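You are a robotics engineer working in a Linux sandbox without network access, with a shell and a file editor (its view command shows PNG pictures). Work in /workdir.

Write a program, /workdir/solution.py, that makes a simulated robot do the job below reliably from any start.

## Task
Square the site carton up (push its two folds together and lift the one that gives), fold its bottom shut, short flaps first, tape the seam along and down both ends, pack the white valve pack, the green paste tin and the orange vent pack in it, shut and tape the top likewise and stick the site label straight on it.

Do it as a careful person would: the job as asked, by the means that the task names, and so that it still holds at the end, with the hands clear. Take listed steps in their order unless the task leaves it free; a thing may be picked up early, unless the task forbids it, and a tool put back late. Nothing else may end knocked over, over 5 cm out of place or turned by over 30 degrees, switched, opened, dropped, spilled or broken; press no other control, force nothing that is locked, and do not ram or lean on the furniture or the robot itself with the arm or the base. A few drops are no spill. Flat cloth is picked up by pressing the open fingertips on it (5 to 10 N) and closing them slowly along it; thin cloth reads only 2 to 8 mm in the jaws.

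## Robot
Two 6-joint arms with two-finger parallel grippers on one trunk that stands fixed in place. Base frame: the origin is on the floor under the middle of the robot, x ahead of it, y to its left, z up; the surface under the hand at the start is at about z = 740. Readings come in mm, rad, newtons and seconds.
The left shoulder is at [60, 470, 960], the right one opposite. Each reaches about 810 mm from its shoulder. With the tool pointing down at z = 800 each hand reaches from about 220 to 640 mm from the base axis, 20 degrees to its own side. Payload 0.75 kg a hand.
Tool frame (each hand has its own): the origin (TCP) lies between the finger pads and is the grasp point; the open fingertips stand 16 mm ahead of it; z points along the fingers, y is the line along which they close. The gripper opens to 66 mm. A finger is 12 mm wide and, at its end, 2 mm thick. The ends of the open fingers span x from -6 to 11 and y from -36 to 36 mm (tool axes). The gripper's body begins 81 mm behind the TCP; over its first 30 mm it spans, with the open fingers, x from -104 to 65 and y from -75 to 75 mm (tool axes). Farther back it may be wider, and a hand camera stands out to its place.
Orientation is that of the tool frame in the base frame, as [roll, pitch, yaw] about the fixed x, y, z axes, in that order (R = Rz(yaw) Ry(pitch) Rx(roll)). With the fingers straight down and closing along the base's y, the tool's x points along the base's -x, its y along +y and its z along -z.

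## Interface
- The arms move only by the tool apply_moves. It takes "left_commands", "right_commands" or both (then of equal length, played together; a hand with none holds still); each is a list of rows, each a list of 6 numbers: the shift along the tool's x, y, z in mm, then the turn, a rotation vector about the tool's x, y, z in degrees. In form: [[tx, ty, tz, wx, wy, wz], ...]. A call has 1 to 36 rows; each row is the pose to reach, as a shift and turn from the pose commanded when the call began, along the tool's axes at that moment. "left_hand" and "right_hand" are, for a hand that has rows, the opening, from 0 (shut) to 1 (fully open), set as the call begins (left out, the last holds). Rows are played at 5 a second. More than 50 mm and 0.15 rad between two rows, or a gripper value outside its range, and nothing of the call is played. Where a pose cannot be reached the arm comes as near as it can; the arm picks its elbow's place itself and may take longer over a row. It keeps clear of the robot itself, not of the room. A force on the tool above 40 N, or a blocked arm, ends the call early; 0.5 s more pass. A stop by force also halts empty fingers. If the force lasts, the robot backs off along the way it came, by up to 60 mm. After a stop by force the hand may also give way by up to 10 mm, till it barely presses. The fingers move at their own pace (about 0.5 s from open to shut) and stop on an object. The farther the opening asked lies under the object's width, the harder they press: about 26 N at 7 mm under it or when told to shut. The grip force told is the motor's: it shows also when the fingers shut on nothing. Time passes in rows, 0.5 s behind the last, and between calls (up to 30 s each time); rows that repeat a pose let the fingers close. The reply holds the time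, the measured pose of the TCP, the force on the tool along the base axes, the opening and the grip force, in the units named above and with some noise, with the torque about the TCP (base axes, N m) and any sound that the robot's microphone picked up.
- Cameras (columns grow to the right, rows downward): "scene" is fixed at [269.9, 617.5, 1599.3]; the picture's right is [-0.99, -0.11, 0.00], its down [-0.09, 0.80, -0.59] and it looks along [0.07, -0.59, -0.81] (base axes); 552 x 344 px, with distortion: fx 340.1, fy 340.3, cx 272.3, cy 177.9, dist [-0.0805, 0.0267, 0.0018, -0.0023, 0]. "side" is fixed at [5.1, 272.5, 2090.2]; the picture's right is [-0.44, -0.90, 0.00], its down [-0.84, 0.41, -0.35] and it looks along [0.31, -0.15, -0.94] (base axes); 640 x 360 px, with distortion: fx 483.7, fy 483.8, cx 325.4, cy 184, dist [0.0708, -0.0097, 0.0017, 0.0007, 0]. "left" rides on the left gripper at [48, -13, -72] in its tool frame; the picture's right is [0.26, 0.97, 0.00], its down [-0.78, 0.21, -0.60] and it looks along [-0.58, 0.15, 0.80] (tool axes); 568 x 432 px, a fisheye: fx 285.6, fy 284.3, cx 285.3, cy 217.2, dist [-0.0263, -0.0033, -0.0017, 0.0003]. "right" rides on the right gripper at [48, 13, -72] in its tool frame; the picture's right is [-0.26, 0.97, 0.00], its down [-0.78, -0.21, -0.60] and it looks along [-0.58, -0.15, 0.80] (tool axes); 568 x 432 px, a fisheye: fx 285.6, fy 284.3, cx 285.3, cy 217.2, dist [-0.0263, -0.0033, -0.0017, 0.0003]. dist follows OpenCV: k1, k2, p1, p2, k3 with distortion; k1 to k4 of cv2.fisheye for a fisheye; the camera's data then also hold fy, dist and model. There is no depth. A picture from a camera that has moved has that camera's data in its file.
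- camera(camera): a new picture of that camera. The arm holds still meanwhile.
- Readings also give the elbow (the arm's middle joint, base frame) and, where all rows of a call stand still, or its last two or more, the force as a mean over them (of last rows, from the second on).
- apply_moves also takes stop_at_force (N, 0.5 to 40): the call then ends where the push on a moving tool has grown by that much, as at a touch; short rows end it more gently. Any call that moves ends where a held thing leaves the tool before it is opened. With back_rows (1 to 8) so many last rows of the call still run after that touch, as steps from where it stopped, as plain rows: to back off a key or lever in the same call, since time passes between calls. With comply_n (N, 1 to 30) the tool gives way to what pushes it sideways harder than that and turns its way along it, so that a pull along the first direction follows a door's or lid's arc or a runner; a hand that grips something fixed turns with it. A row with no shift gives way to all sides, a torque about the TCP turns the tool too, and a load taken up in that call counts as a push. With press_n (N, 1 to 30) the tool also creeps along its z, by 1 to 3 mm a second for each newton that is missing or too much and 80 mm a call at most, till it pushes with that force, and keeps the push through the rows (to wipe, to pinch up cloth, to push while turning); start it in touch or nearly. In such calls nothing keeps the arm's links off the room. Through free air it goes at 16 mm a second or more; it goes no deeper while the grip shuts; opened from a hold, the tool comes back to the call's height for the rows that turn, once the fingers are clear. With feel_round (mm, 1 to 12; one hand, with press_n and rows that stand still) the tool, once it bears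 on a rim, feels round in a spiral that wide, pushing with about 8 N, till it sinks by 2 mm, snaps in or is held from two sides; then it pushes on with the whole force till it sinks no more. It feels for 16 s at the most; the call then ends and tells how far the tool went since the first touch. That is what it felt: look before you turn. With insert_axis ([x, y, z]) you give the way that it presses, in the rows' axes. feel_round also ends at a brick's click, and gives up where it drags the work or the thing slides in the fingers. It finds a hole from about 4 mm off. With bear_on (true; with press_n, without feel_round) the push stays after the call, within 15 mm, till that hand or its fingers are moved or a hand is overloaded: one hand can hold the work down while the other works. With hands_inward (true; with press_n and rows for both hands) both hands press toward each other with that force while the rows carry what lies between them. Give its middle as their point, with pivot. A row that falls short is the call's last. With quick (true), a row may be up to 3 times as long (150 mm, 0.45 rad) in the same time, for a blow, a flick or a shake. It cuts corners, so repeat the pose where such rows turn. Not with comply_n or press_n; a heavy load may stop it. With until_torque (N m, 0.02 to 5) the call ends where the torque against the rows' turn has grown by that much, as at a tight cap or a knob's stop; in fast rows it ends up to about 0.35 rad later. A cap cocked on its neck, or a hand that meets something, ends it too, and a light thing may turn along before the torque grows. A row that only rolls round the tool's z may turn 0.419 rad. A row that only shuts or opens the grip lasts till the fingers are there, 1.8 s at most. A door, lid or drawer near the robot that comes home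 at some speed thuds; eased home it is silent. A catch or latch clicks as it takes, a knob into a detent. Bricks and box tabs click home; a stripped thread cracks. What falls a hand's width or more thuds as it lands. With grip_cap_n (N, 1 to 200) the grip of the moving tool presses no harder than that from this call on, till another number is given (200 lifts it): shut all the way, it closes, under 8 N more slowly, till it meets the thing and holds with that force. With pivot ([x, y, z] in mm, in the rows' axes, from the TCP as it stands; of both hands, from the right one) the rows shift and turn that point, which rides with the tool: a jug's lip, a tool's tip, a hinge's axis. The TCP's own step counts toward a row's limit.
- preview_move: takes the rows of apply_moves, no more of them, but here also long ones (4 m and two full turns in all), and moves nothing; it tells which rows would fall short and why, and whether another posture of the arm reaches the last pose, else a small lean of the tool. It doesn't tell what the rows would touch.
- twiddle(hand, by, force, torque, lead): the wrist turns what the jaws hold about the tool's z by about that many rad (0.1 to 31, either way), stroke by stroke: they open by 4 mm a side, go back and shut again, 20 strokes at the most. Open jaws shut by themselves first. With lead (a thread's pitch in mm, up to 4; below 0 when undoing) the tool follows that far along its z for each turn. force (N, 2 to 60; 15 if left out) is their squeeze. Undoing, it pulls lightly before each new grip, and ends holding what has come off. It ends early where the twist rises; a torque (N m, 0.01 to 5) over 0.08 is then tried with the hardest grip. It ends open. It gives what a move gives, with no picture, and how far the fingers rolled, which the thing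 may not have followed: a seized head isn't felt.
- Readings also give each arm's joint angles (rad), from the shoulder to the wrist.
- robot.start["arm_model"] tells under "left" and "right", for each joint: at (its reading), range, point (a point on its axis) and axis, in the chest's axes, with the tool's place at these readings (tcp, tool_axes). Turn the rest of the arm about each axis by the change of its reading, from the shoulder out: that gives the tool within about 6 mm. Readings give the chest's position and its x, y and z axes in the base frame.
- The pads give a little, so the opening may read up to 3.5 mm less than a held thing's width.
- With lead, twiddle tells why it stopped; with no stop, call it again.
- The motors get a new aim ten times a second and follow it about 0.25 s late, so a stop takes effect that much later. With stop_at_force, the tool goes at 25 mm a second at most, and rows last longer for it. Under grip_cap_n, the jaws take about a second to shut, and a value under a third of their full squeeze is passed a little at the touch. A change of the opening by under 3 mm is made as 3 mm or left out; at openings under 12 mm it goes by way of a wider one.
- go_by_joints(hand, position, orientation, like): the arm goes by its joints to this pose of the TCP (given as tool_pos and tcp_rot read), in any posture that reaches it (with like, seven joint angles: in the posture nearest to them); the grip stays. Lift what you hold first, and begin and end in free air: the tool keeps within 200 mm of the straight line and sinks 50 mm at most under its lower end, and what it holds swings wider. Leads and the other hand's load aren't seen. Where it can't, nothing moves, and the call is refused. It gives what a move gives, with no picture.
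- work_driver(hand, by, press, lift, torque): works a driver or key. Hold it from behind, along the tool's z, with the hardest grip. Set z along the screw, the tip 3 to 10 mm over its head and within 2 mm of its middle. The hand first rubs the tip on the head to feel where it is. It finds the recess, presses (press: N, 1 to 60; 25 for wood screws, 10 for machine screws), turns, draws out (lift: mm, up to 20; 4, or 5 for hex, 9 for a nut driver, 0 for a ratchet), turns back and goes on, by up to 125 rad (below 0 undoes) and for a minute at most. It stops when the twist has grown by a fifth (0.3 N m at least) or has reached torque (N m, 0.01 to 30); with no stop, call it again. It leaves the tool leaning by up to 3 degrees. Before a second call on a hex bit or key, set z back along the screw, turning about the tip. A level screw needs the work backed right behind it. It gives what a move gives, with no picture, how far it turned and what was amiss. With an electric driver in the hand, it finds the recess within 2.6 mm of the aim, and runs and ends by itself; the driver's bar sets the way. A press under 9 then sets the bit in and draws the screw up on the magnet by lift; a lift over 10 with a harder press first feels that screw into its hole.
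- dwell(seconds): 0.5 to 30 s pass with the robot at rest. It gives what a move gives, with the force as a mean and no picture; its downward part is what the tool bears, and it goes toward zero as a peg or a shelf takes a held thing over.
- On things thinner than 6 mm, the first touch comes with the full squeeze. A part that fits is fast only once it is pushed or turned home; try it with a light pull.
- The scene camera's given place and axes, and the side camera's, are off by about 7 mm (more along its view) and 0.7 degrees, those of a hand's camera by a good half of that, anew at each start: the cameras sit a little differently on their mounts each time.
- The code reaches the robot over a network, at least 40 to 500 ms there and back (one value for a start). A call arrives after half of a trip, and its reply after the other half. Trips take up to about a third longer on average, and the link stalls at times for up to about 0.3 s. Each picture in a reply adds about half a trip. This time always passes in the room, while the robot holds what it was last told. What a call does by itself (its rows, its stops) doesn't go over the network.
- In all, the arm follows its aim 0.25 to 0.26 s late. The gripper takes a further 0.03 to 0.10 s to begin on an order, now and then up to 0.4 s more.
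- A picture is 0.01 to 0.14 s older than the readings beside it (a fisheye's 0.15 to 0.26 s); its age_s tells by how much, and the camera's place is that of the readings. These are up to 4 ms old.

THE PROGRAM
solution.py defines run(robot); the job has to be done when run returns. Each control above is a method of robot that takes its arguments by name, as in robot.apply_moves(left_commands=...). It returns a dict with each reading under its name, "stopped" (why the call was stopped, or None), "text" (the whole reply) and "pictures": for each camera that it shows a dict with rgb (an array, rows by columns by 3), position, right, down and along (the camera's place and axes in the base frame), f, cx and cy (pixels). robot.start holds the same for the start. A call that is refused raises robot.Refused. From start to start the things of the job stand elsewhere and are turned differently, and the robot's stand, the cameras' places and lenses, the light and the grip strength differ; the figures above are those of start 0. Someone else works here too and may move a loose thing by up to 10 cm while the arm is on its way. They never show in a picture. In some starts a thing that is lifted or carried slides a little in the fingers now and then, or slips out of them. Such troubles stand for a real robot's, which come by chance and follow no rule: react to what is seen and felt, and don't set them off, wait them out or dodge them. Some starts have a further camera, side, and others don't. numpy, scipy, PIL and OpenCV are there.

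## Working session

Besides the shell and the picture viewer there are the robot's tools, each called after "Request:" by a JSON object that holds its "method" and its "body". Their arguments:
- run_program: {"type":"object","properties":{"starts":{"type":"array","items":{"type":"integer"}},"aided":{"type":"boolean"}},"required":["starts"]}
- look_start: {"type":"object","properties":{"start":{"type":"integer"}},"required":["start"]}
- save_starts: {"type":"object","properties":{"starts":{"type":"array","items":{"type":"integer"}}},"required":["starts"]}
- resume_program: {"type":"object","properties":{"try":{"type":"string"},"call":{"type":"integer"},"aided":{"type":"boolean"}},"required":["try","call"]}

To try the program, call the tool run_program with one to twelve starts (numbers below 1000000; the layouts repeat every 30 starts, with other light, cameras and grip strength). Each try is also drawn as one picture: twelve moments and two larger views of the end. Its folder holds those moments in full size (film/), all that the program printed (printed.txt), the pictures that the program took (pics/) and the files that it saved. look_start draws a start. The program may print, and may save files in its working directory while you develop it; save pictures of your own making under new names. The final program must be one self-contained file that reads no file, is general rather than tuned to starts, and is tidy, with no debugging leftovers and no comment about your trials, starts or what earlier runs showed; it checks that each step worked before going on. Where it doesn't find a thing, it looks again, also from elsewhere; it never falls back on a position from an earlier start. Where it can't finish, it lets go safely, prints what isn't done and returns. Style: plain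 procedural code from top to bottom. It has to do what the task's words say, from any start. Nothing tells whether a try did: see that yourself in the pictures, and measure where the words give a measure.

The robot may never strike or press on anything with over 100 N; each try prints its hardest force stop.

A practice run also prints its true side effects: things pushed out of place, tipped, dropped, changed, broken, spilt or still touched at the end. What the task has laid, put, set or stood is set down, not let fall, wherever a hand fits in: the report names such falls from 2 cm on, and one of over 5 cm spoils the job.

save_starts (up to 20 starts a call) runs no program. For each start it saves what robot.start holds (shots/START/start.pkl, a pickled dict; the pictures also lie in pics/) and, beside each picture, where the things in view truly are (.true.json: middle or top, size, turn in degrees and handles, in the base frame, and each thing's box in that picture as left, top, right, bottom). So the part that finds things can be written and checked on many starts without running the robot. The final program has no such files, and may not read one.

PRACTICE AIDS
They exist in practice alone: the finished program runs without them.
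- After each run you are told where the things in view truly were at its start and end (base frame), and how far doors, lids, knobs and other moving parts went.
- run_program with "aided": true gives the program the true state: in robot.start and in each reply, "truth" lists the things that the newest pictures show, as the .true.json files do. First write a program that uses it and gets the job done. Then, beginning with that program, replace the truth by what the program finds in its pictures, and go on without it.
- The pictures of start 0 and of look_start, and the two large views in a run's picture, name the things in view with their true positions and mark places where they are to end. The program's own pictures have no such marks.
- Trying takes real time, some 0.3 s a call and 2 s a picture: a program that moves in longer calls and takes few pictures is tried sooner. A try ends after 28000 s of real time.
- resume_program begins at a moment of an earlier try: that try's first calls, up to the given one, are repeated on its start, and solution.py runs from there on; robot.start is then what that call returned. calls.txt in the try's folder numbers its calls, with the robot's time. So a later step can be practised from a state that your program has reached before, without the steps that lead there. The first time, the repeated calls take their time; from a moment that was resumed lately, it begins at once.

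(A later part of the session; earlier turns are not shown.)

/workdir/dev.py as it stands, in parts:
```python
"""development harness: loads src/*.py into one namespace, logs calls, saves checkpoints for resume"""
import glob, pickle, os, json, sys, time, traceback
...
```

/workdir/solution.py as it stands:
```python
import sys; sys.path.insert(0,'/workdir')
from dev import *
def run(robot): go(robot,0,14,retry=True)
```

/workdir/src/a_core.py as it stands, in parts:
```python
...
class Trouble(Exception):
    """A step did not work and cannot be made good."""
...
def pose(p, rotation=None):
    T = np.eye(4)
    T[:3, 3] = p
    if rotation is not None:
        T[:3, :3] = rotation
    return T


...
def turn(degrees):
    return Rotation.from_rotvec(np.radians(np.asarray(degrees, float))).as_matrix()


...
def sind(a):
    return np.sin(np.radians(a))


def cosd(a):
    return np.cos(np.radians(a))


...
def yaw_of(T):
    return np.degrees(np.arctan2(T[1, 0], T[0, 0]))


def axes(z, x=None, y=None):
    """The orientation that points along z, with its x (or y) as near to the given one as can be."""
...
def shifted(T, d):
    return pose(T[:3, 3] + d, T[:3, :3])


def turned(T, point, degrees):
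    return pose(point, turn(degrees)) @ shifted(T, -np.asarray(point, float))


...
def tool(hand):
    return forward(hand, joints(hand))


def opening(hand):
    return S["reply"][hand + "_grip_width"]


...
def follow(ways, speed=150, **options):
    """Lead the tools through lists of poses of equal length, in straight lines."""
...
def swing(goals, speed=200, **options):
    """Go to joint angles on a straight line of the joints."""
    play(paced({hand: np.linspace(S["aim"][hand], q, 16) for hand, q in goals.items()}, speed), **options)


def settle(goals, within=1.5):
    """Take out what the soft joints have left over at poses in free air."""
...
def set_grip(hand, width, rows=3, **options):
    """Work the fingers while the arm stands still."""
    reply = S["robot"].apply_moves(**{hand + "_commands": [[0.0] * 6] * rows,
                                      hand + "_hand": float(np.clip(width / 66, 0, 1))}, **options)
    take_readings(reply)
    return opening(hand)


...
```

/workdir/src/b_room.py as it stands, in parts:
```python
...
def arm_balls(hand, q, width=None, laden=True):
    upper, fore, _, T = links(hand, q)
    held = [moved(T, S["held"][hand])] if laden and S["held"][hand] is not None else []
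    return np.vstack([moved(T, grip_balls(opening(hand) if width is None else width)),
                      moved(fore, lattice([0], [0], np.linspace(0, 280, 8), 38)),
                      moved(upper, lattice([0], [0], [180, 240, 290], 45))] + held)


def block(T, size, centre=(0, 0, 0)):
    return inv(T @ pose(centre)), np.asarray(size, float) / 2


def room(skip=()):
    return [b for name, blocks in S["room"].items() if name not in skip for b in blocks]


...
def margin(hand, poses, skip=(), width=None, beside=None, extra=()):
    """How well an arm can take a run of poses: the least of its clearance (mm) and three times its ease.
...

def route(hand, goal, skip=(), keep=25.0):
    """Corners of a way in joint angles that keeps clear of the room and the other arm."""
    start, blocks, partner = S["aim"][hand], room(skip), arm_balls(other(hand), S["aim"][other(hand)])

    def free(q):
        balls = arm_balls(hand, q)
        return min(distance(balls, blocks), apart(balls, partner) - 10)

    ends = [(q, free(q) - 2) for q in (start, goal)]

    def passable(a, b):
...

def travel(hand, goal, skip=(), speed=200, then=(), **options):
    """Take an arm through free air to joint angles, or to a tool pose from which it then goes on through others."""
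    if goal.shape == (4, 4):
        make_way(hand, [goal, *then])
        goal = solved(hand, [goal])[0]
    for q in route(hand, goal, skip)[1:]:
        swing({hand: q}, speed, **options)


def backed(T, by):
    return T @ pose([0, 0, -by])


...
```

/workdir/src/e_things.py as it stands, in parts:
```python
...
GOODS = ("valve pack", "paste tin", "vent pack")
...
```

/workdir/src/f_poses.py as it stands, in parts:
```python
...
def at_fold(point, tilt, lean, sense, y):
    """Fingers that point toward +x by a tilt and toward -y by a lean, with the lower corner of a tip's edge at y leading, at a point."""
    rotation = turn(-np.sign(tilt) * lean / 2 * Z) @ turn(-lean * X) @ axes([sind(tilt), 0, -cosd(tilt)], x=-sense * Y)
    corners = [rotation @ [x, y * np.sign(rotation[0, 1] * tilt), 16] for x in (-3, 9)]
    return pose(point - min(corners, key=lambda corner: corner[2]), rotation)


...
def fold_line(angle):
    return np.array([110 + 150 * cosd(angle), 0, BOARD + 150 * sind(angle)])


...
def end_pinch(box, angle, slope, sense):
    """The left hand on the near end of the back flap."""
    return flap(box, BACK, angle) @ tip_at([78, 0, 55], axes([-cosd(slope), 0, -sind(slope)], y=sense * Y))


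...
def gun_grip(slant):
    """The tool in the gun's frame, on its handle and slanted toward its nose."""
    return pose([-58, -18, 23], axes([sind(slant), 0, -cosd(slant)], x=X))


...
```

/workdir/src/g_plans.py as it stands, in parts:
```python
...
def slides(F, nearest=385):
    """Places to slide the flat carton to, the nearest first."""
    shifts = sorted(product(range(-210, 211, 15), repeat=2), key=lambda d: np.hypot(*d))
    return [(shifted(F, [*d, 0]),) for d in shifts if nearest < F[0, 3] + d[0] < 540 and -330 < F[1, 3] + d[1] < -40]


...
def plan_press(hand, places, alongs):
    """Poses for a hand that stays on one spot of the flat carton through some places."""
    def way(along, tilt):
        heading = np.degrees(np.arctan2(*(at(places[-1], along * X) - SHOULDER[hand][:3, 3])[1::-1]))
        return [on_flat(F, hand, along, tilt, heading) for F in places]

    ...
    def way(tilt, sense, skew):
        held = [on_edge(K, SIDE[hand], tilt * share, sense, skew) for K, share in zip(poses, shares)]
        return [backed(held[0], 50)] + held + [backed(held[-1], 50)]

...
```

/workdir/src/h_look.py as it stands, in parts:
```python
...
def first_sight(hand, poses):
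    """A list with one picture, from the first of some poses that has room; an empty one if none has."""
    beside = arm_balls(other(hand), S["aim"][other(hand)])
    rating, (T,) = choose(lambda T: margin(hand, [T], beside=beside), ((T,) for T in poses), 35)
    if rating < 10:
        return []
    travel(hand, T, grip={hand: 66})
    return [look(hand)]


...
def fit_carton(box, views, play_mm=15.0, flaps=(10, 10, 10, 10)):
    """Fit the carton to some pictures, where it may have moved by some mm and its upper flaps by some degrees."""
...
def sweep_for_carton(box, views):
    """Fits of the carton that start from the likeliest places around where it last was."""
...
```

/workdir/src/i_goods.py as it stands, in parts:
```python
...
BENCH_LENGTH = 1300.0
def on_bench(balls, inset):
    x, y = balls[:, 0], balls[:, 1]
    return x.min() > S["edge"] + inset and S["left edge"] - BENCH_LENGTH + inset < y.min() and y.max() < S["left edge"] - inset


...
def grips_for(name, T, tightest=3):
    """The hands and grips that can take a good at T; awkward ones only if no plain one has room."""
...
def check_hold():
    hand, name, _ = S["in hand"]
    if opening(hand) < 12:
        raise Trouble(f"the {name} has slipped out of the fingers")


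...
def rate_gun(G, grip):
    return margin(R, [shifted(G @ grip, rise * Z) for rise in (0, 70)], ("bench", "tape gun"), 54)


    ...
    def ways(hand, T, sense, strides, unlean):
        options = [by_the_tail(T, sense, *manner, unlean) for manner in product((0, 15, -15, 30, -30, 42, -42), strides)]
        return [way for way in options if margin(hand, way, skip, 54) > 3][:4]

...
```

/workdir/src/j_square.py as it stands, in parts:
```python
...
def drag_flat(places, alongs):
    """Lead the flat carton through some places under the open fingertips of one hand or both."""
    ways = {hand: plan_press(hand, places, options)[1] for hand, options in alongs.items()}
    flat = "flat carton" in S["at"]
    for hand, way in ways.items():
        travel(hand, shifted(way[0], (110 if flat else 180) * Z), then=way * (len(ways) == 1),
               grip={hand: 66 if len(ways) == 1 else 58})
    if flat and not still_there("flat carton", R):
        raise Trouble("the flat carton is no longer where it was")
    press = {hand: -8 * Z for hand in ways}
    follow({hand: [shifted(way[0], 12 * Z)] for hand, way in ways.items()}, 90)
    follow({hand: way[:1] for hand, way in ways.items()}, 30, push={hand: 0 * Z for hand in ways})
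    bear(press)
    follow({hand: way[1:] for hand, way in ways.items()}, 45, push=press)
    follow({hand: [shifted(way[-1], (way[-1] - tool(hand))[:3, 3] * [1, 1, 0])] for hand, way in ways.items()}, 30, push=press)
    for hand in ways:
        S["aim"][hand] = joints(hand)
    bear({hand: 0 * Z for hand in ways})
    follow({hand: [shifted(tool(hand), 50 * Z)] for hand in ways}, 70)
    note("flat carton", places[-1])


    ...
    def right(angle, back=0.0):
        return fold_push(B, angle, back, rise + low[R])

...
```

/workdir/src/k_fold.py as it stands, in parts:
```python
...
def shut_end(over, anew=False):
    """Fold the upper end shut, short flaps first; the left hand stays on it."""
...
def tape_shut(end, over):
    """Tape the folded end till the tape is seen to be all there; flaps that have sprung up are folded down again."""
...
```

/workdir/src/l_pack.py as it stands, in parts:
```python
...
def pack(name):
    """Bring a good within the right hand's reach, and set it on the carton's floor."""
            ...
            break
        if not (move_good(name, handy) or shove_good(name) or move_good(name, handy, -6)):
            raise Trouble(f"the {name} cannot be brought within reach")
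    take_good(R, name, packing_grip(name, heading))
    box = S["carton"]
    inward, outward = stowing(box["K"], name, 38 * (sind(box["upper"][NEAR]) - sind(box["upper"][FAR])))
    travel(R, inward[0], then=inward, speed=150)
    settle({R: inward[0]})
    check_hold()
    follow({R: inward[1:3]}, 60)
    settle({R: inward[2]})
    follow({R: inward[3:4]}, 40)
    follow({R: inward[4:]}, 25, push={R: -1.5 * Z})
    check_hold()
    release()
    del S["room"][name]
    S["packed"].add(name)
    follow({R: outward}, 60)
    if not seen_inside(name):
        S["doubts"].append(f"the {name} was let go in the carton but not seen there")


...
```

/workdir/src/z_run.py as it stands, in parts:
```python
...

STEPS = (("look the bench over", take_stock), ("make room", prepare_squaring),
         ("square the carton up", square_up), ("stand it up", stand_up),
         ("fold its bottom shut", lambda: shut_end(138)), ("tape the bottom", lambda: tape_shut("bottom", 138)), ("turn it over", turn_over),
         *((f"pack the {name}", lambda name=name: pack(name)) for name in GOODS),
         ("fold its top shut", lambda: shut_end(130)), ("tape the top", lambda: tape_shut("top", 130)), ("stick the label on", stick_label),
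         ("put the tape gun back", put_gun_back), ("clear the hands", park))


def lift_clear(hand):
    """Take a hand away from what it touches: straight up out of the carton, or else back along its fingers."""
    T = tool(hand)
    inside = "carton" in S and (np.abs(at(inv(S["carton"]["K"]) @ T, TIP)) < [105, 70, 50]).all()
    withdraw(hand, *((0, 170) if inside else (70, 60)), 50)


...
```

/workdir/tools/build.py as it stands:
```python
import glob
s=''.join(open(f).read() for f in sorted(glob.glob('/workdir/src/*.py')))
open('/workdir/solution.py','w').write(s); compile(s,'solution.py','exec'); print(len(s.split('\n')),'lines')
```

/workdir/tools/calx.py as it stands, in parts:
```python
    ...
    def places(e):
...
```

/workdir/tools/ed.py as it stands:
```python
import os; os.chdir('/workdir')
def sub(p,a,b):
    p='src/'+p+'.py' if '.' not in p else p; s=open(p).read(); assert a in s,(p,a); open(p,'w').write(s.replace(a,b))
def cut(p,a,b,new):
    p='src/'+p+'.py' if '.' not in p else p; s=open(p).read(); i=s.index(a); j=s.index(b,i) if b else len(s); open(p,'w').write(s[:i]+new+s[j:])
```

```bash
cd /workdir && cp -r src old/src_ctx16 && python3 - <<'EOF'
import re,glob
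for f in sorted(glob.glob('src/*.py')):
    s=open(f).read(); o=s
    s=re.sub(r'(travel\([^\n]*), grip=\{\w+: ([^}\n]*)\}\)', r'\1, width=\2)', s)
    if s!=o: open(f,'w').write(s)
import sys; sys.path.insert(0,'tools')
from ed import *
sub('src/j_square.py','''               grip={hand: 66 if len(ways) == 1 else 58})''','''               width=66 if len(ways) == 1 else 58)''')
sub('src/b_room.py','''def travel(hand, goal, skip=(), speed=200, then=(), **options):
    """Take an arm through free air to joint angles, or to a tool pose from which it then goes on through others."""
''','''def travel(hand, goal, speed=200, then=(), width=None):
    """Take an arm through free air to joint angles, or to a tool pose from which it then goes on through others.

    The fingers close to a given width on the way, but open to it only at the end."""
''')
sub('src/b_room.py','''    for q in route(hand, goal, skip)[1:]:
        swing({hand: q}, speed, **options)
''','''    wider = width is not None and width > opening(hand) + 3
    for q in route(hand, goal)[1:]:
        swing({hand: q}, speed, grip=None if width is None or wider else {hand: width})
    if wider:
        set_grip(hand, width)
''')
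sub('src/b_room.py','def route(hand, goal, skip=(), keep=25.0):','def route(hand, goal, keep=25.0):')
sub('src/b_room.py','S["aim"][hand], room(skip), arm_balls(other','S["aim"][hand], room(), arm_balls(other')
EOF
grep -n "travel(\|route(" src/*.py tools/*.py | grep -v "width=" | head -40; grep -n "travel(" src/*.py | grep "width="; sed -n 1,130p src/f_poses.py
```

```text
src/b_room.py:98:def route(hand, goal, keep=25.0):
src/b_room.py:151:            travel(idle, PARKED)
src/b_room.py:162:    for q in route(hand, goal)[1:]:
src/i_goods.py:97:                travel(hand, shifted(place @ take_good(hand, name, grip), 30 * Z), speed=130)
src/i_goods.py:344:    travel(R, shifted(place @ gun_grip(S["gun slant"]), 70 * Z), speed=120)
src/j_square.py:10:        travel(hand, shifted(way[0], (110 if flat else 180) * Z), then=way * (len(ways) == 1),
src/k_fold.py:162:        travel(R, gun_on(K, x + 30, 20, pitch) @ S["in hand"][2], speed=120)
src/l_pack.py:37:    travel(R, inward[0], then=inward, speed=150)
src/l_pack.py:79:    travel(L, laying(K, -28, 80, skew), speed=130)
src/z_run.py:53:            travel(holder, shifted(S["at"][name] @ taken, 30 * Z), speed=130)
tools/droptest.py:13:        w=route(R,goal); qs=np.vstack([np.linspace(a,b,20)[1:] for a,b in zip(w,w[1:])]); f=rng.uniform(.2,.6) if back else rng.uniform(.4,1); k=int(f*len(qs))
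src/b_room.py:154:def travel(hand, goal, speed=200, then=(), width=None):
src/h_look.py:17:    travel(hand, T, width=66)
src/i_goods.py:41:    travel(hand, backed(S["at"][name] @ grip, 60), width=spread_for(name))
src/i_goods.py:118:    travel(hand, poses[0], then=poses, width=0)
src/i_goods.py:219:    travel(hand, shifted(up[0], 70 * Z), then=up + down, width=54)
src/i_goods.py:259:    travel(hand, above, then=drawn, width=24)
src/i_goods.py:292:    travel(R, shifted(askew(skew) @ gun_grip(slant), 70 * Z), width=54)
src/j_square.py:70:    travel(L, shifted(stop_finger(B, *stop, 14), 90 * Z), width=0)
src/j_square.py:71:    travel(R, shifted(fold_push(B, 2, 14), 90 * Z), width=24)
src/j_square.py:112:    travel(L, backing[0], then=backing, width=0)
src/j_square.py:114:    travel(R, fold_fork(B, start, 45), width=24)
src/j_square.py:123:    travel(L, PARKED, width=66)
src/j_square.py:176:    travel(R, entry[0], then=entry + carrying + leaving, width=36)
src/j_square.py:196:        travel(hand, way[0], width=66)
src/k_fold.py:21:        travel(R, backed(on(start, start, BOARD), 50), width=40)
src/k_fold.py:31:        travel(R, shifted(on(start), 50 * Z), width=34)
src/k_fold.py:43:    travel(L, backed(end_pinch(box, start, *grip), 55), width=36)
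src/k_fold.py:49:        travel(R, wedge(box, 55), width=66)
src/k_fold.py:71:    travel(R, shifted(outside, 45 * Z), width=64)
src/k_fold.py:97:    travel(hand, shifted(T, 25 * Z), width=width)
src/k_fold.py:191:    travel(L, PARKED, width=66)
src/l_pack.py:70:    travel(L, peeling(skew)[0], width=24)
src/l_pack.py:91:    travel(L, PARKED, width=66)
src/z_run.py:13:        travel(hand, PARKED, width=66)


# ---------------------------------------------------------------- the hands' poses at the carton

def at_fold(point, tilt, lean, sense, y):
    """Fingers that point toward +x by a tilt and toward -y by a lean, with the lower corner of a tip's edge at y leading, at a point."""
    rotation = turn(-np.sign(tilt) * lean / 2 * Z) @ turn(-lean * X) @ axes([sind(tilt), 0, -cosd(tilt)], x=-sense * Y)
    corners = [rotation @ [x, y * np.sign(rotation[0, 1] * tilt), 16] for x in (-3, 9)]
    return pose(point - min(corners, key=lambda corner: corner[2]), rotation)


def stop_finger(B, tilt, lean, sense, back=0.0, rise=0.0):
    """The shut left fingers on the bench, against the carton's left fold."""
    return B @ at_fold([-110 - back, 0, 2.8 * cosd(lean) + rise], tilt, lean, sense, 2.5)


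def fold_line(angle):
    return np.array([110 + 150 * cosd(angle), 0, BOARD + 150 * sind(angle)])


def fold_push(B, angle, back=0.0, rise=0.0):
    """The right fingers, 24 mm apart, with the lower tip on the line of the right fold."""
    return B @ at_fold(fold_line(angle) + [back, 0, rise], -min(25 + angle / 3, 45), 0, 1, -12)


def fold_fork(B, angle, back=0.0):
    """The right fingers, 24 mm apart, astride the raised right fold."""
    tilt = min(50, 90 - angle / 2)
    depth = 24 * sind(tilt) - BOARD
    under = (BOARD - depth * cosd(angle)) / sind(max(angle, 90 - tilt))
    return B @ at_fold(fold_line(angle) + [under + back * cosd(angle / 2), 0, back * sind(angle / 2) - depth], -tilt, 0, 1, -12)


def deep_pinch(box, side, along, lean, sense, short=0.0, pitch=0.0):
    """The fingers astride an upper flap and down to the wall under it, or short of that by some mm."""
    rotation = turn(pitch * X) @ axes([-sense * sind(lean), 0, -cosd(lean)], y=sense * Y)
    tip = [along + short * sense * sind(lean), 0, FLAP - 87 + 0.4 * abs(lean - 10) + short]
    return hinge(box, side) @ tip_at(tip, rotation)


def finger_on(box, side, angle, tilt, width, reach=52.0):
    """The right hand with its outer fingertip on the outside of a flap, and its body leaning inward by a tilt."""
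    lean, sense, along = {NEAR: (-13, -1, -30), FAR: (13, 1, 30), FRONT: (0, 1, 10)}[side]
    rotation = turn(-tilt * X) @ axes([sind(lean), 0, -cosd(lean)], y=sense * Y)
    point = turn(-angle * X) @ [along, -BOARD / 2, reach]
    return hinge(box, side) @ tip_at(point + rotation[:, 1] * sense * width / 2, rotation)


def end_pinch(box, angle, slope, sense):
    """The left hand on the near end of the back flap."""
    return flap(box, BACK, angle) @ tip_at([78, 0, 55], axes([-cosd(slope), 0, -sind(slope)], y=sense * Y))


def wedge(box, height):
    """The open right fingers between the tips of the short flaps."""
    return box["K"] @ tip_at([0, 5, 47 + height], axes([0, sind(2), -cosd(2)], x=-Y))


def on_top(K, x, y, heading, tilt, camera_up, height=0.0):
    """Fingertips side by side on the shut carton's top; the tool points along a heading, tilted from upright."""
    way = np.array([cosd(heading), sind(heading), 0])
    return K @ tip_at([x, y, HEIGHT / 2 + 5 * sind(tilt) + height], axes(way * sind(tilt) - Z * cosd(tilt), x=camera_up * way))


def gun_grip(slant):
    """The tool in the gun's frame, on its handle and slanted toward its nose."""
    return pose([-58, -18, 23], axes([sind(slant), 0, -cosd(slant)], x=X))


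GUN_GRIP = gun_grip(45)
ROLLER = np.array([141.0, -50, 29])
GUN_BALLS = np.vstack([lattice(np.linspace(-142, -30, 7), [-18], [29], 12), lattice([141], [-50], [15, 29, 43], 12.5),
                       lattice([100, 120], [-30], [13, 29, 45], 12),
                       [[34 + 40 * cosd(a), 8 + 40 * sind(a), z, 15] for a in range(0, 360, 30) for z in (19, 39)]])


def gun_on(K, x, z, pitch):
    """The gun's frame with its roller's axle at x and z in the plane of the seam, nose down by a pitch."""
    rotation = turn(pitch * Y) @ turn(90 * X)
    return K @ pose(np.array([x, 0, z]) - rotation @ ROLLER, rotation)


def on_edge(K, end, tilt, sense, skew, width=66.0):
    """Open fingers astride an upright edge, the far front one (end 1) or the near back one (-1)."""
    inward = end * np.array([-cosd(45 + skew), sind(45 + skew), 0])
    middle = end * np.array([LENGTH - width * sind(45 + skew), width * cosd(45 + skew) - WIDTH, 0]) / 2
    return K @ tip_at(middle - 20 * Z - inward * (5 + 4 * abs(sind(tilt))),
                      axes(inward * cosd(tilt) - Z * sind(tilt), y=sense * np.cross(Z, inward)))


def label_grip(skew):
    """The left tool in the label's frame, pinching its near end."""
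    return tip_at([-42, 0, 0], axes([cosd(22), 0, -sind(22)], y=-Z) @ turn(skew * Y))


def size_of(name):
    return S["parts"][name][0][0]


def good_grip(name, heading, lean, slide=0.0, roll=0.0, depth=15.0):
    """The tool in a good's frame, with the fingertips some way down its sides."""
    rotation = turn(roll * X) @ axes([sind(lean), 0, -cosd(lean)], x=-X)
    return spun(heading * Z) @ tip_at([lean / 4 + slide, 0, size_of(name)[2] - depth], rotation)


def packing_grip(name, heading=0):
    return good_grip(name, heading, 27, {"valve pack": 17, "paste tin": -3, "vent pack": 3}[name], 0, 13)


def headings(name):
    return range(0, 360, 15) if is_round(name) else (0, 180)


def stowing(K, name, middle=0.0):
    """The packing hand's ways into the carton and out again: it enters in the middle and leans toward an end."""
    end, grip = {"valve pack": -1, "paste tin": 1, "vent pack": 0}[name], packing_grip(name)

    def hand(x, y, rise, tilt):
        foot = [x + (99 + size_of(name)[2] / 2) * sind(tilt), y - grip[0, 3],
                8 - HEIGHT / 2 + rise + size_of(name)[1] / 2 * abs(sind(tilt))]
        return K @ pose(foot, turn(-tilt * Y) @ turn(90 * Z)) @ grip

    inward = [hand(middle, 18, 185, 0), hand(middle, 20, 110, 0), hand(middle, 30, 48, 0),
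              hand(25 * end, 31, 26, 19 * end), hand(25 * end, 31, 3, 19 * end)]
    return inward, [hand(25 * end, 31, 35, 19 * end), hand(middle, 30, 60, 0), hand(middle, 30, 185, 0)]


def laying(K, x, height, skew):
    """The left hand with the label's near end at x over the carton's top."""
    return K @ pose([x + 42, 32, HEIGHT / 2 + height]) @ label_grip(skew)
```

```bash
cd /workdir && for d in runs/092_* runs/091_* runs/090_*; do [ -f $d/trace.txt ] && { echo $d; grep -E " (pack|take_good):" $d/trace.txt | awk '{for(i=1;i<=NF;i++) if($i ~ /^w[0-9]/) printf "%s=%s ", $3, $i} END{print ""}' | sed 's/take_good/tg/g; s/pack/p/g' | tr ' ' '\n' | grep -E "^p:|tg:55" | tr '\n' ' ' | sed 's/tg:55/\n tg/g' | grep "p:"; echo; }; done 2>/dev/null | head -60
```

```text
runs/092_start1005
p:40=w47.5 p:41=w47.5 p:42=w48.6 p:43=w52.1 p:38=w47.5 p:40=w47.5 p:41=w47.5 p:42=w47.5 p:43=w47.5 p:48=w64.6 p:38=w52.4 p:40=w52.4 p:41=w52.4 p:42=w52.4 p:43=w52.4 p:48=w66.1 p:38=w41.4 p:40=w41.4 p:41=w41.4 p:41=w41.4 p:41=w41.4 p:42=w41.4 p:43=w41.4 p:48=w59.3 

runs/092_start1011
p:38=w47.5 p:38=w47.5 p:38=w47.5 p:40=w47.5 p:41=w47.5 p:41=w47.5 p:42=w47.5 p:43=w47.5 p:48=w64.7 p:38=w51.7 p:38=w51.7 p:40=w51.7 p:41=w51.7 p:42=w51.7 p:43=w51.7 p:48=w65.8 p:38=w41.4 p:38=w41.4 p:40=w41.4 p:41=w41.4 p:42=w41.4 p:43=w41.4 p:48=w59.4 

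runs/092_start1019
p:40=w47.5 p:41=w47.5 p:42=w47.5 p:43=w47.5 p:48=w65.3 p:38=w52.1 p:40=w52.1 p:41=w52.1 p:42=w52.1 p:43=w52.1 p:48=w66.0 p:38=w41.2 p:38=w41.2 p:38=w41.2 p:40=w41.2 p:41=w41.2 p:41=w41.2 p:42=w41.2 p:43=w41.2 p:48=w59.4 

runs/092_start1022
p:38=w47.5 p:40=w47.5 p:41=w47.5 p:42=w47.5 p:43=w47.5 p:48=w65.5 p:40=w51.5 p:41=w51.5 p:42=w51.5 p:43=w51.5 p:48=w66.1 p:38=w41.2 p:40=w41.2 p:42=w41.2 p:43=w41.2 p:48=w59.2 

runs/092_start21
p:40=w47.6 p:41=w47.6 p:42=w47.6 p:43=w47.6 p:48=w64.6 p:38=w51.2 p:40=w51.2 p:41=w51.2 p:42=w51.2 p:43=w51.2 p:48=w66.0 p:38=w41.4 p:40=w41.4 p:41=w41.4 p:42=w41.4 p:43=w41.4 p:48=w59.4 

runs/092_start47
p:38=w47.6 p:40=w47.6 p:41=w47.6 p:42=w47.6 p:43=w47.6 p:48=w64.7 p:38=w51.1 p:40=w51.1 p:41=w51.1 p:41=w51.1 p:42=w51.1 p:43=w51.1 p:48=w65.9 p:38=w41.3 p:40=w41.3 p:41=w41.3 p:41=w41.3 p:41=w41.3 p:42=w41.3 p:43=w41.3 p:48=w59.3 

runs/091_start1004

runs/091_start1005

runs/091_start1006

runs/091_start1007

runs/091_start1008

runs/091_start1011

runs/091_start1014

runs/091_start1019

runs/091_start1020

runs/091_start1022

runs/091_start1027

runs/091_start34
```

```bash
cd /workdir && python3 - <<'EOF'
import sys; sys.path.insert(0,'tools')
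from ed import *
sub('src/l_pack.py','''    check_hold()
    follow({R: inward[1:3]}, 60)
    settle({R: inward[2]})
    follow({R: inward[3:4]}, 40)
''','''    check_hold()
    width = opening(R)
    follow({R: inward[1:3]}, 60)
    settle({R: inward[2]})
    follow({R: inward[3:4]}, 40)
    if opening(R) > width + 0.7:
        raise Trouble(f"the {name} has caught on the carton")
''')
sub('src/h_look.py','margin(hand, [T], beside=beside)','margin(hand, [T], (), 66, beside)')
EOF
python3 tools/build.py; awk 'length>135{print FILENAME":"FNR": "length}' src/*.py; awk 'length>120' src/*.py | wc -l; cat tools/dryall.sh
```

```text
2672 lines
src/f_poses.py:6: 137
src/h_look.py:77: 145
src/i_goods.py:302: 141
src/k_fold.py:214: 139
src/l_pack.py:62: 139
src/z_run.py:18: 141
src/z_run.py:20: 140
61
cd /workdir; (timeout 570 python tools/dry.py $(seq 0 2 28) > /tmp/d1.txt 2>&1 &  timeout 570 python tools/dry.py $(seq 1 2 29) > /tmp/d2.txt 2>&1; wait); cat /tmp/d1.txt /tmp/d2.txt | sed -E 's/ [0-9]+:[0-9]+\/[0-4]\b//g' | cut -c1-300
```

```bash
cd /workdir && awk 'length>125{print FILENAME":"FNR": "$0}' src/*.py
```

```text
src/b_room.py:175:     way = [backed(T, d) for d in np.arange(5, back + 1, 5)] + [shifted(backed(T, back), d * Z) for d in np.arange(5, rise + 1, 5)]
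src/c_carton.py:34:     return box["K"] @ pose(middle + out * BOARD / 2 + end * rise * Z, np.column_stack([np.cross(-out, end * Z), -out, end * Z]))
src/d_sight.py:123:     step = np.linalg.norm((shades[:, 3:-2] - shades[:, 2:-3] + 0.5 * (shades[:, 4:-1] - shades[:, 1:-4])) * [2, 2, 1], axis=2)
src/e_things.py:65:             cv2.fillConvexPoly(inside, (4 * at(T, np.c_[ring, 0 * ring[:, 0]])[:, :2] + 16 * rim).astype(np.int32), 1, shift=4)
src/f_poses.py:6:     """Fingers that point toward +x by a tilt and toward -y by a lean, with the lower corner of a tip's edge at y leading, at a point."""
src/f_poses.py:31:     return B @ at_fold(fold_line(angle) + [under + back * cosd(angle / 2), 0, back * sind(angle / 2) - depth], -tilt, 0, 1, -12)
src/f_poses.py:62:     return K @ tip_at([x, y, HEIGHT / 2 + 5 * sind(tilt) + height], axes(way * sind(tilt) - Z * cosd(tilt), x=camera_up * way))
src/g_plans.py:55:     return choose(lambda *o: margin(L, [backed(end_pinch(box, 0, *o), 55)] + [end_pinch(box, a, *o) for a in (0, 66)], skip, 30),
src/g_plans.py:151:     return choose(lambda G: rate_flat(G, K, skip) - np.linalg.norm(G - F) / 50 if clear_slide(F, G, skip) else -99.0, slides(F), 15)
src/g_plans.py:180:                       lambda: plan_press(L, turning(G, by), (-120, -150))[0], lambda: plan_press(R, turning(G, by), (100,))[0]))
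src/g_plans.py:250:                                    margin(L, [laying(K, *step, skew) for step in ((-28, 60), (-44, 6), (-100, 30))], skip, 7)),
src/g_plans.py:257:         return min(clearance(carton(K, lower=SHUT), skip) - 10, *(margin(R, stowing(K, name)[0], skip, 50) for name in GOODS))
src/h_look.py:77:         return carton(shifted(turned(K, K[:3, 3], p[3] * Z), p[:3] + sink * Z), box["upper"] + p[5:9] * (flaps > 0), box["lower"] + p[9:], shear)
src/h_look.py:107:     return [fit_carton(dict(box, K=shifted(turned(K, K[:3, 3], (yaw - yaw_of(K)) * Z), np.r_[x, y, K[2, 3]] - K[:3, 3])), views, 30)
src/h_look.py:126:                 tries = [(seen, share), fit_carton(guess, views, 35, flaps)] + sweep_for_carton(guess, views) * (len(moving) == 2)
src/i_goods.py:10:     return x.min() > S["edge"] + inset and S["left edge"] - BENCH_LENGTH + inset < y.min() and y.max() < S["left edge"] - inset
src/i_goods.py:90:     spots = sorted(product(np.arange(S["edge"] + 40, 620, 20), range(-120, 560, 20)), key=lambda p: np.hypot(*(p - T[:2, 3])))
src/i_goods.py:136:             if rating > 2 and any(rate_grip(hand, name, places[-1], grip) > 10 for hand, grip in grips_for(name, places[-1])):
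src/i_goods.py:302:     S["gun parallax"] = fit(lambda p: shape("tape gun", tool(R) @ pose(p) @ inv(gun_grip(slant))), [0, 0, 0], [5, 5, 5], views, (), 20, 8)[0]
src/i_goods.py:313:     """Find how the gun lies in the jaws, which it turns in under its own weight. False if it has slid too far to work with."""
src/i_goods.py:338:                   lambda: distance(balls, room(("bench", "stand", "tape gun"))), lambda: rate_gun(T, gun_grip(S["gun slant"]))))
src/i_goods.py:353:     options = sorted(product((0, 14, -14, 24), (0, -14, 14), (0, 6, -6, 12, -12)), key=lambda d: np.hypot(*d[:2]) + 2 * abs(d[2]))
src/j_square.py:19:     follow({hand: [shifted(way[-1], (way[-1] - tool(hand))[:3, 3] * [1, 1, 0])] for hand, way in ways.items()}, 30, push=press)
src/j_square.py:48:         fixed = make_room(zones + [block(W, [410, 290, 400]) for W in swept] + [block(way[-1], [670, 290, 400], [-35, 0, 0])])
src/j_square.py:95:     spans = [np.linalg.norm(at(tool(R), TIP) - at(tool(L), TIP)), np.linalg.norm(at(right(35), TIP) - at(stop_finger(B, *stop), TIP))]
src/k_fold.py:214:             aimed(hand, at(K, [end * LENGTH / 2, 0, 35]), away * K[:3, :3] @ turn((aside + 90 + 90 * end) * Z) @ turn(slope * Y) @ X, roll)
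src/k_fold.py:219:     ends = [tape_along(seen, at(K, [end * LENGTH / 2, 0, HEIGHT / 2]), -Z, K[:3, 1], 50) for end, seen in views.items() if seen]
src/l_pack.py:62:     place, share, _ = fit(lambda p: [part(K @ placed(*p, HEIGHT / 2), (114, 76, 1), "white")], [0, 32, 0], [20, 20, 10], views, CARTON, 20)
src/z_run.py:18:          ("fold its bottom shut", lambda: shut_end(138)), ("tape the bottom", lambda: tape_shut("bottom", 138)), ("turn it over", turn_over),
src/z_run.py:20:          ("fold its top shut", lambda: shut_end(130)), ("tape the top", lambda: tape_shut("top", 130)), ("stick the label on", stick_label),
```

```bash
cd /workdir && bash tools/dryall.sh
```

```text
0 pics 96 1:106/12 8:67/8
2 pics 93 8:70/5
4 pics 93
6 pics 88 1:77/9 8:65/5
8 pics 96 8:70/5
10 pics 93 8:74/9
12 pics 93
14 pics 93 8:72/6
     move_good/take_good l:feeder -2
16 pics 99 1:119/23 8:79/5
18 pics 93
     square_up/open_fold r:tape gun 4
20 pics 96
22 pics 99 8:69/8
24 pics 96 8:73/8
26 pics 90
28 pics 93 8:72/7
1 pics 90 1:90/5
     square_up/open_fold r:tape gun 4
3 pics 95 8:67/8
5 pics 93 8:65/6
7 pics 93 8:71/9
9 pics 93
     square_up/open_fold r:tape gun 4; turn_over/carry_by_edges r:carton 3
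11 pics 93 1:95/5 8:68/8
13 pics 93 8:74/5
     move_good/travel l:feeder 2; turn_over/carry_by_edges r:carton 4
15 pics 93 8:67/6
17 pics 101 1:109/8 8:67/7
19 pics 90
21 pics 93 1:105/6 6:54/5
23 pics 93
25 pics 93 8:70/5
27 pics 85 8:74/6
     square_up/open_fold r:tape gun 4
29 pics 92 8:92/7
     shove_good/shove l:valve pack -17
```

```bash
cd /workdir && python3 tools/build.py && cp solution.py /tmp/before.py && python3 - <<'EOF'
import sys; sys.path.insert(0,'tools')
from ed import *
sub('src/b_room.py','''    way = [backed(T, d) for d in np.arange(5, back + 1, 5)] + [shifted(backed(T, back), d * Z) for d in np.arange(5, rise + 1, 5)]
''','''    way = [backed(T, d) for d in np.arange(5, back + 1, 5)]
    way += [shifted(backed(T, back), d * Z) for d in np.arange(5, rise + 1, 5)]
''')
sub('src/c_carton.py','''end * rise * Z, np.column_stack([np.cross(-out''','''end * rise * Z,
                           np.column_stack([np.cross(-out''')
sub('src/d_sight.py','''    step = np.linalg.norm((shades[:, 3:-2] - shades[:, 2:-3] + 0.5 * (shades[:, 4:-1] - shades[:, 1:-4])) * [2, 2, 1], axis=2)
''','''    change = shades[:, 3:-2] - shades[:, 2:-3] + 0.5 * (shades[:, 4:-1] - shades[:, 1:-4])
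    step = np.linalg.norm(change * [2, 2, 1], axis=2)
''')
sub('src/e_things.py','''            cv2.fillConvexPoly(inside, (4 * at(T, np.c_[ring, 0 * ring[:, 0]])[:, :2] + 16 * rim).astype(np.int32), 1, shift=4)
''','''            polygon = 4 * at(T, np.c_[ring, 0 * ring[:, 0]])[:, :2] + 16 * rim
            cv2.fillConvexPoly(inside, polygon.astype(np.int32), 1, shift=4)
''')
sub('src/f_poses.py','''    """Fingers that point toward +x by a tilt and toward -y by a lean, with the lower corner of a tip's edge at y leading, at a point."""''',
'''    """Fingers that point toward +x by a tilt and toward -y by a lean.

    The lower corner of the tip's edge at y leads, and lies at the point."""''')
sub('src/f_poses.py','''    return B @ at_fold(fold_line(angle) + [under + back * cosd(angle / 2), 0, back * sind(angle / 2) - depth], -tilt, 0, 1, -12)
''','''    point = fold_line(angle) + [under + back * cosd(angle / 2), 0, back * sind(angle / 2) - depth]
    return B @ at_fold(point, -tilt, 0, 1, -12)
''')
sub('src/f_poses.py','''5 * sind(tilt) + height], axes(way''','''5 * sind(tilt) + height],
                      axes(way''')
sub('src/g_plans.py','''[backed(end_pinch(box, 0, *o), 55)] + [end_pinch(box, a, *o) for a in (0, 66)], skip, 30),''','''[backed(end_pinch(box, 0, *o), 55)]
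                                    + [end_pinch(box, a, *o) for a in (0, 66)], skip, 30),''')
sub('src/g_plans.py','''else -99.0, slides(F), 15)''','''else -99.0,
                  slides(F), 15)''')
sub('src/g_plans.py','''(-120, -150))[0], lambda: plan_press(R, turning''','''(-120, -150))[0],
                      lambda: plan_press(R, turning''')
sub('src/g_plans.py','''((-28, 60), (-44, 6), (-100, 30))], skip, 7)),''','''((-28, 60), (-44, 6), (-100, 30))],
                                          skip, 7)),''')
sub('src/g_plans.py','''skip) - 10, *(margin(R, stowing''','''skip) - 10,
                   *(margin(R, stowing''')
sub('src/h_look.py','''p[:3] + sink * Z), box["upper"]''','''p[:3] + sink * Z),
                      box["upper"]''')
sub('src/h_look.py','''    return [fit_carton(dict(box, K=shifted(turned(K, K[:3, 3], (yaw - yaw_of(K)) * Z), np.r_[x, y, K[2, 3]] - K[:3, 3])), views, 30)
            for _, (x, y, yaw) in places]
''','''    return [fit_carton(dict(box, K=pose([x, y, K[2, 3]], turn((yaw - yaw_of(K)) * Z) @ K[:3, :3])), views, 30)
            for _, (x, y, yaw) in places]
''')
sub('src/h_look.py','''                tries = [(seen, share), fit_carton(guess, views, 35, flaps)] + sweep_for_carton(guess, views) * (len(moving) == 2)
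''','''                tries = [(seen, share), fit_carton(guess, views, 35, flaps)]
                if len(moving) == 2:
                    tries += sweep_for_carton(guess, views)
''')
sub('src/i_goods.py','''    x, y = balls[:, 0], balls[:, 1]
    return x.min() > S["edge"] + inset and S["left edge"] - BENCH_LENGTH + inset < y.min() and y.max() < S["left edge"] - inset
''','''    from_front, from_left = balls[:, 0] - S["edge"], S["left edge"] - balls[:, 1]
    return min(from_front.min(), from_left.min(), BENCH_LENGTH - from_left.max()) > inset
''')
sub('src/i_goods.py','''range(-120, 560, 20)), key=lambda''','''range(-120, 560, 20)),
                   key=lambda''')
sub('src/i_goods.py','''grip) > 10 for hand, grip in grips_for(name, places[-1])):''','''grip) > 10
                                  for hand, grip in grips_for(name, places[-1])):''')
sub('src/i_goods.py','''inv(gun_grip(slant))), [0, 0, 0], [5, 5, 5]''','''inv(gun_grip(slant))),
                            [0, 0, 0], [5, 5, 5]''')
sub('src/i_goods.py','''under its own weight. False if it has slid too far to work with."""''','''under its own weight.

    False if it has slid too far to work with."""''')
sub('src/i_goods.py','''"tape gun"))), lambda: rate_gun(T, gun_grip''','''"tape gun"))),
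                  lambda: rate_gun(T, gun_grip''')
sub('src/i_goods.py','''(0, 6, -6, 12, -12)), key=lambda''','''(0, 6, -6, 12, -12)),
                     key=lambda''')
sub('src/j_square.py','''* [1, 1, 0])] for hand, way in ways.items()}, 30, push=press)''','''* [1, 1, 0])] for hand, way in ways.items()},
           30, push=press)''')
sub('src/j_square.py','''for W in swept] + [block(way[-1]''','''for W in swept]
                          + [block(way[-1]''')
sub('src/j_square.py','''at(tool(L), TIP)), np.linalg.norm(at(right(35)''','''at(tool(L), TIP)),
             np.linalg.norm(at(right(35)''')
sub('src/k_fold.py','''0, 35]), away * K[:3, :3] @ turn((aside''','''0, 35]),
                  away * K[:3, :3] @ turn((aside''')
sub('src/k_fold.py','''-Z, K[:3, 1], 50) for end, seen''','''-Z, K[:3, 1], 50)
            for end, seen''')
sub('src/l_pack.py','''"white")], [0, 32, 0]''','''"white")],
                          [0, 32, 0]''')
sub('src/z_run.py','''STEPS = (("look the bench over", take_stock), ("make room", prepare_squaring),
         ("square the carton up", square_up), ("stand it up", stand_up),
         ("fold its bottom shut", lambda: shut_end(138)), ("tape the bottom", lambda: tape_shut("bottom", 138)), ("turn it over", turn_over),
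         *((f"pack the {name}", lambda name=name: pack(name)) for name in GOODS),
         ("fold its top shut", lambda: shut_end(130)), ("tape the top", lambda: tape_shut("top", 130)), ("stick the label on", stick_label),
         ("put the tape gun back", put_gun_back), ("clear the hands", park))
''','''STEPS = (("look the bench over", take_stock),
         ("make room", prepare_squaring),
         ("square the carton up", square_up),
         ("stand it up", stand_up),
         ("fold its bottom shut", lambda: shut_end(138)),
         ("tape the bottom", lambda: tape_shut("bottom", 138)),
         ("turn it over", turn_over),
         *((f"pack the {name}", lambda name=name: pack(name)) for name in GOODS),
         ("fold its top shut", lambda: shut_end(130)),
         ("tape the top", lambda: tape_shut("top", 130)),
         ("stick the label on", stick_label),
         ("put the tape gun back", put_gun_back),
         ("clear the hands", park))
''')
EOF
python3 tools/build.py; awk 'length>125{print FILENAME":"FNR": "$0}' src/*.py; FIRST=1 LAST=14 timeout 500 python tools/dry.py 3 29 | cut -c1-300
```

```text
2672 lines
2708 lines
3 pics 95 1:104/4 2:90/1 3:28/1 4:132/3 5:144/2 6:50/1 7:94/3 8:67/8 9:66/2 10:156/2 11:143/2 12:123/1 13:22/0 14:10/0
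29 pics 92 1:73/4 2:93/1 3:34/0 4:128/1 5:144/2 6:50/1 7:99/3 8:92/7 9:72/1 10:154/1 11:143/2 12:122/1 13:22/0 14:10/0
     shove_good/shove l:valve pack -17
```

Request:
{"method": "run_program", "body": {"starts": [60,74,87,73,61,64,69,70,71,78,80,89]}}

```text
start 60: the program ran to its end; ended at 1838 s after 897 calls; force stops 0; side effects: none; picture: runs/093_start60/film.png
truly, at the start (base frame, mm): site carton middle [462.0, -67.0, 742.0], turned -129.0 degrees; white valve pack middle [324.0, 154.0, 759.0], turned -93.0 degrees; site carton inside top [428.0, -39.0, 818.0], turned -129.0 degrees; green paste tin middle [416.0, 369.0, 758.0], turned 136.0 degrees; orange vent pack middle [303.0, 369.0, 756.0], turned 7.0 degrees; site label middle [481.0, 211.0, 815.0], turned -122.0 degrees; site carton front bottom flap middle [393.0, -11.0, 742.0], turned to 0.0 degrees (shut 90.0, open 0.0); site carton left bottom flap middle [419.0, 14.0, 748.0], turned to 0.0 degrees (shut 90.0, open 0.0); site carton back bottom flap middle [299.0, -127.0, 751.0], turned to 0.0 degrees (shut 90.0, open 0.0); site carton left wall middle [484.0, -40.0, 748.0], turned to 2.0 degrees (shut 90.0, open 0.0); site carton back wall middle [368.0, -183.0, 751.0], turned to 178.0 degrees (shut 90.0, open 0.0); site carton right bottom flap middle [280.0, -157.0, 744.0], turned to -0.0 degrees (shut 90.0, open 0.0); label feeder middle [503.0, 197.0, 777.0], turned -122.0 degrees; site carton right wall middle [345.0, -211.0, 744.0], turned to 2.0 degrees (shut 90.0, open 0.0); site carton left top flap middle [550.0, -94.0, 748.0], turned to 0.0 degrees (shut 90.0, open 0.0); site carton front top flap middle [531.0, -123.0, 742.0], turned to 0.0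 degrees (shut 90.0, open 0.0)
truly, at the end (base frame, mm): site carton middle [471.0, -93.0, 792.0], turned -42.0 degrees; white valve pack middle [381.0, -96.0, 766.0], turned -132.0 degrees; orange vent pack middle [437.0, -129.0, 759.0], turned 48.0 degrees; site label middle [440.0, -122.0, 845.0], turned -131.0 degrees; blue tape gun middle [435.0, -434.0, 769.0], turned 14.0 degrees; site carton back top flap middle [392.0, -178.0, 843.0], turned to 90.2 degrees (shut 90.0, open 0.0); site carton right top flap middle [474.0, -199.0, 839.0], turned to 90.0 degrees (shut 90.0, open 0.0); site carton back wall middle [367.0, -207.0, 792.0], turned to 89.3 degrees (shut 90.0, open 0.0)
truly, parts that move: site carton front bottom flap turns from 90 (shut) to 0 (open) degrees: 0 at the start, -5.6 to 90.3 on the way, 90 at the end; site carton left bottom flap turns from 90 (shut) to 0 (open) degrees: 0 at the start, 0 to 136.5 on the way, 89.7 at the end; site carton back bottom flap turns from 90 (shut) to 0 (open) degrees: 0 at the start, -0.7 to 90.3 on the way, 90 at the end; site carton left wall turns from 90 (shut) to 0 (open) degrees: 2 at the start, 2 to 135 on the way, 90.7 at the end; site carton back wall turns from 90 (shut) to 0 (open) degrees: 178 at the start, 45 to 178 on the way, 89.3 at the end; site carton right bottom flap turns from 90 (shut) to 0 (open) degrees: -0 at the start, -0 to 134.8 on the way, 89.7 at the end; site carton right wall turns from 90 (shut) to 0 (open) degrees: 2 at the start, 2 to 135 on the way, 90.7 at the end; site carton left top flap turns from 90 (shut) to 0 (open) degrees: 0 at the start, 0 to 125.8 on the way, 90 at the end
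Tape: 227 mm along the seam, and down the ends 50 mm and 50 mm
Tape: 227 mm along the seam, and down the ends 50 mm and 50 mm
Label: -0.1 degrees askew
The carton is packed, taped and labelled.

start 74: the program ran to its end; ended at 1948 s after 923 calls; force stops 0; side effects: none; picture: runs/093_start74/film.png
truly, at the start (base frame, mm): site carton middle [454.0, -65.0, 742.0], turned -72.0 degrees; white valve pack middle [351.0, 137.0, 759.0], turned -166.0 degrees; site carton inside top [412.0, -78.0, 818.0], turned -72.0 degrees; green paste tin middle [653.0, 140.0, 758.0], turned -158.0 degrees; orange vent pack middle [383.0, 225.0, 756.0], turned -168.0 degrees; site label middle [515.0, 144.0, 815.0], turned -89.0 degrees; label feeder middle [541.0, 144.0, 777.0], turned -89.0 degrees; site carton left bottom flap middle [363.0, -57.0, 748.0], turned to 0.0 degrees (shut 90.0, open 0.0); site carton front bottom flap middle [370.0, -92.0, 742.0], turned to 0.0 degrees (shut 90.0, open 0.0); site carton back bottom flap middle [416.0, -235.0, 751.0], turned to 0.0 degrees (shut 90.0, open 0.0); site carton left wall middle [444.0, -31.0, 748.0], turned to 2.0 degrees (shut 90.0, open 0.0); site carton left top flap middle [524.0, -5.0, 748.0], turned to 0.0 degrees (shut 90.0, open 0.0); site carton right bottom flap middle [430.0, -267.0, 744.0], turned to -0.0 degrees (shut 90.0, open 0.0); site carton back wall middle [500.0, -207.0, 751.0], turned to 178.0 degrees (shut 90.0, open 0.0); site carton front top flap middle [539.0, -38.0, 742.0], turned to 0.0 degrees (shut 90.0, open 0.0); site carton right wall middle [511.0, -241.0, 744.0], turned to 2.0 degrees (shut 90.0, open 0.0)
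truly, at the end (base frame, mm): site carton middle [461.0, -101.0, 792.0], turned -41.0 degrees; white valve pack middle [371.0, -108.0, 766.0], turned -129.0 degrees; site carton inside top [410.0, -159.0, 748.0], turned -41.0 degrees; green paste tin middle [480.0, -177.0, 765.0], turned -132.0 degrees; orange vent pack middle [429.0, -138.0, 759.0], turned -132.0 degrees; site label middle [431.0, -132.0, 845.0], turned -130.0 degrees; blue tape gun middle [500.0, -495.0, 769.0], turned -16.0 degrees; site carton back top flap middle [384.0, -187.0, 843.0], turned to 90.1 degrees (shut 90.0, open 0.0); site carton right top flap middle [466.0, -206.0, 839.0], turned to 90.0 degrees (shut 90.0, open 0.0); site carton back wall middle [359.0, -216.0, 792.0], turned to 89.2 degrees (shut 90.0, open 0.0)
truly, parts that move: site carton left bottom flap turns from 90 (shut) to 0 (open) degrees: 0 at the start, 0 to 139 on the way, 89.7 at the end; site carton front bottom flap turns from 90 (shut) to 0 (open) degrees: 0 at the start, -4.7 to 90.3 on the way, 90 at the end; site carton back bottom flap turns from 90 (shut) to 0 (open) degrees: 0 at the start, 0 to 90.3 on the way, 90 at the end; site carton left wall turns from 90 (shut) to 0 (open) degrees: 2 at the start, 2 to 134.3 on the way, 90.8 at the end; site carton left top flap turns from 90 (shut) to 0 (open) degrees: 0 at the start, 0 to 127.5 on the way, 90 at the end; site carton right bottom flap turns from 90 (shut) to 0 (open) degrees: -0 at the start, -0 to 137.3 on the way, 89.7 at the end; site carton back wall turns from 90 (shut) to 0 (open) degrees: 178 at the start, 45.7 to 178 on the way, 89.2 at the end; site carton front top flap turns from 90 (shut) to 0 (open) degrees: 0 at the start, -0.3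 to 90.3 on the way, 90.3 at the end
Tape: 227 mm along the seam, and down the ends 50 mm and 50 mm
Tape: 227 mm along the seam, and down the ends 50 mm and 50 mm
Label: 0.2 degrees askew
The carton is packed, taped and labelled.

start 87: the program ran to its end; ended at 1819 s after 868 calls; force stops 0; side effects: none; picture: runs/093_start87/film.png
truly, at the start (base frame, mm): site carton middle [462.0, -136.0, 742.0], turned -61.0 degrees; white valve pack middle [450.0, 245.0, 759.0], turned 143.0 degrees; site carton inside top [423.0, -157.0, 818.0], turned -61.0 degrees; green paste tin middle [616.0, 226.0, 758.0], turned -71.0 degrees; orange vent pack middle [448.0, 97.0, 756.0], turned -103.0 degrees; site label middle [595.0, 98.0, 815.0], turned -97.0 degrees; site carton left bottom flap middle [371.0, -146.0, 748.0], turned to 0.0 degrees (shut 90.0, open 0.0); site carton front bottom flap middle [385.0, -178.0, 742.0], turned to 0.0 degrees (shut 90.0, open 0.0); site carton left wall middle [446.0, -105.0, 748.0], turned to 2.0 degrees (shut 90.0, open 0.0); site carton back bottom flap middle [457.0, -310.0, 751.0], turned to 0.0 degrees (shut 90.0, open 0.0); site carton back wall middle [535.0, -267.0, 751.0], turned to 178.0 degrees (shut 90.0, open 0.0); site carton right bottom flap middle [477.0, -339.0, 744.0], turned to -0.0 degrees (shut 90.0, open 0.0); site carton left top flap middle [520.0, -64.0, 748.0], turned to 0.0 degrees (shut 90.0, open 0.0); site carton front top flap middle [540.0, -93.0, 742.0], turned to 0.0 degrees (shut 90.0, open 0.0); site carton right wall middle [552.0, -298.0, 744.0], turned to 2.0 degrees (shut 90.0, open 0.0); site carton back top flap middle [612.0, -224.0, 751.0], turned to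 0.0 degrees (shut 90.0, open 0.0)
truly, at the end (base frame, mm): site carton middle [474.0, -90.0, 792.0], turned -39.0 degrees; white valve pack middle [384.0, -100.0, 766.0], turned -125.0 degrees; site carton inside top [426.0, -149.0, 748.0], turned -39.0 degrees; green paste tin middle [497.0, -164.0, 765.0], turned 12.0 degrees; orange vent pack middle [442.0, -129.0, 759.0], turned -128.0 degrees; site label middle [446.0, -124.0, 845.0], turned -129.0 degrees; blue tape gun middle [553.0, -577.0, 769.0], turned 6.0 degrees; site carton back top flap middle [401.0, -179.0, 843.0], turned to 90.2 degrees (shut 90.0, open 0.0); site carton right top flap middle [483.0, -196.0, 839.0], turned to 90.0 degrees (shut 90.0, open 0.0); site carton back wall middle [376.0, -208.0, 792.0], turned to 89.8 degrees (shut 90.0, open 0.0)
truly, parts that move: site carton left bottom flap turns from 90 (shut) to 0 (open) degrees: 0 at the start, -0.2 to 139.4 on the way, 89.7 at the end; site carton front bottom flap turns from 90 (shut) to 0 (open) degrees: 0 at the start, -6.8 to 90.3 on the way, 90 at the end; site carton left wall turns from 90 (shut) to 0 (open) degrees: 2 at the start, 2 to 135 on the way, 90.2 at the end; site carton back bottom flap turns from 90 (shut) to 0 (open) degrees: 0 at the start, -0.7 to 90.3 on the way, 90 at the end; site carton back wall turns from 90 (shut) to 0 (open) degrees: 178 at the start, 45 to 178 on the way, 89.8 at the end; site carton right bottom flap turns from 90 (shut) to 0 (open) degrees: -0 at the start, -0 to 137.7 on the way, 89.7 at the end; site carton left top flap turns from 90 (shut) to 0 (open) degrees: 0 at the start, -0.3 to 127.9 on the way, 90 at the end; site carton front top flap turns from 90 (shut) to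 0 (open) degrees: 0 at the start, -1.5 to 90.3 on the way, 90.3 at the end
Tape: 227 mm along the seam, and down the ends 50 mm and 50 mm
Mishap: the paste tin is no longer where it was
Tape: 227 mm along the seam, and down the ends 50 mm and 50 mm
Label: -0.2 degrees askew
The carton is packed, taped and labelled.

start 73: the program ran to its end; ended at 524 s after 252 calls; force stops 1, the hardest at 40 N; side effects: none; picture: runs/093_start73/film.png
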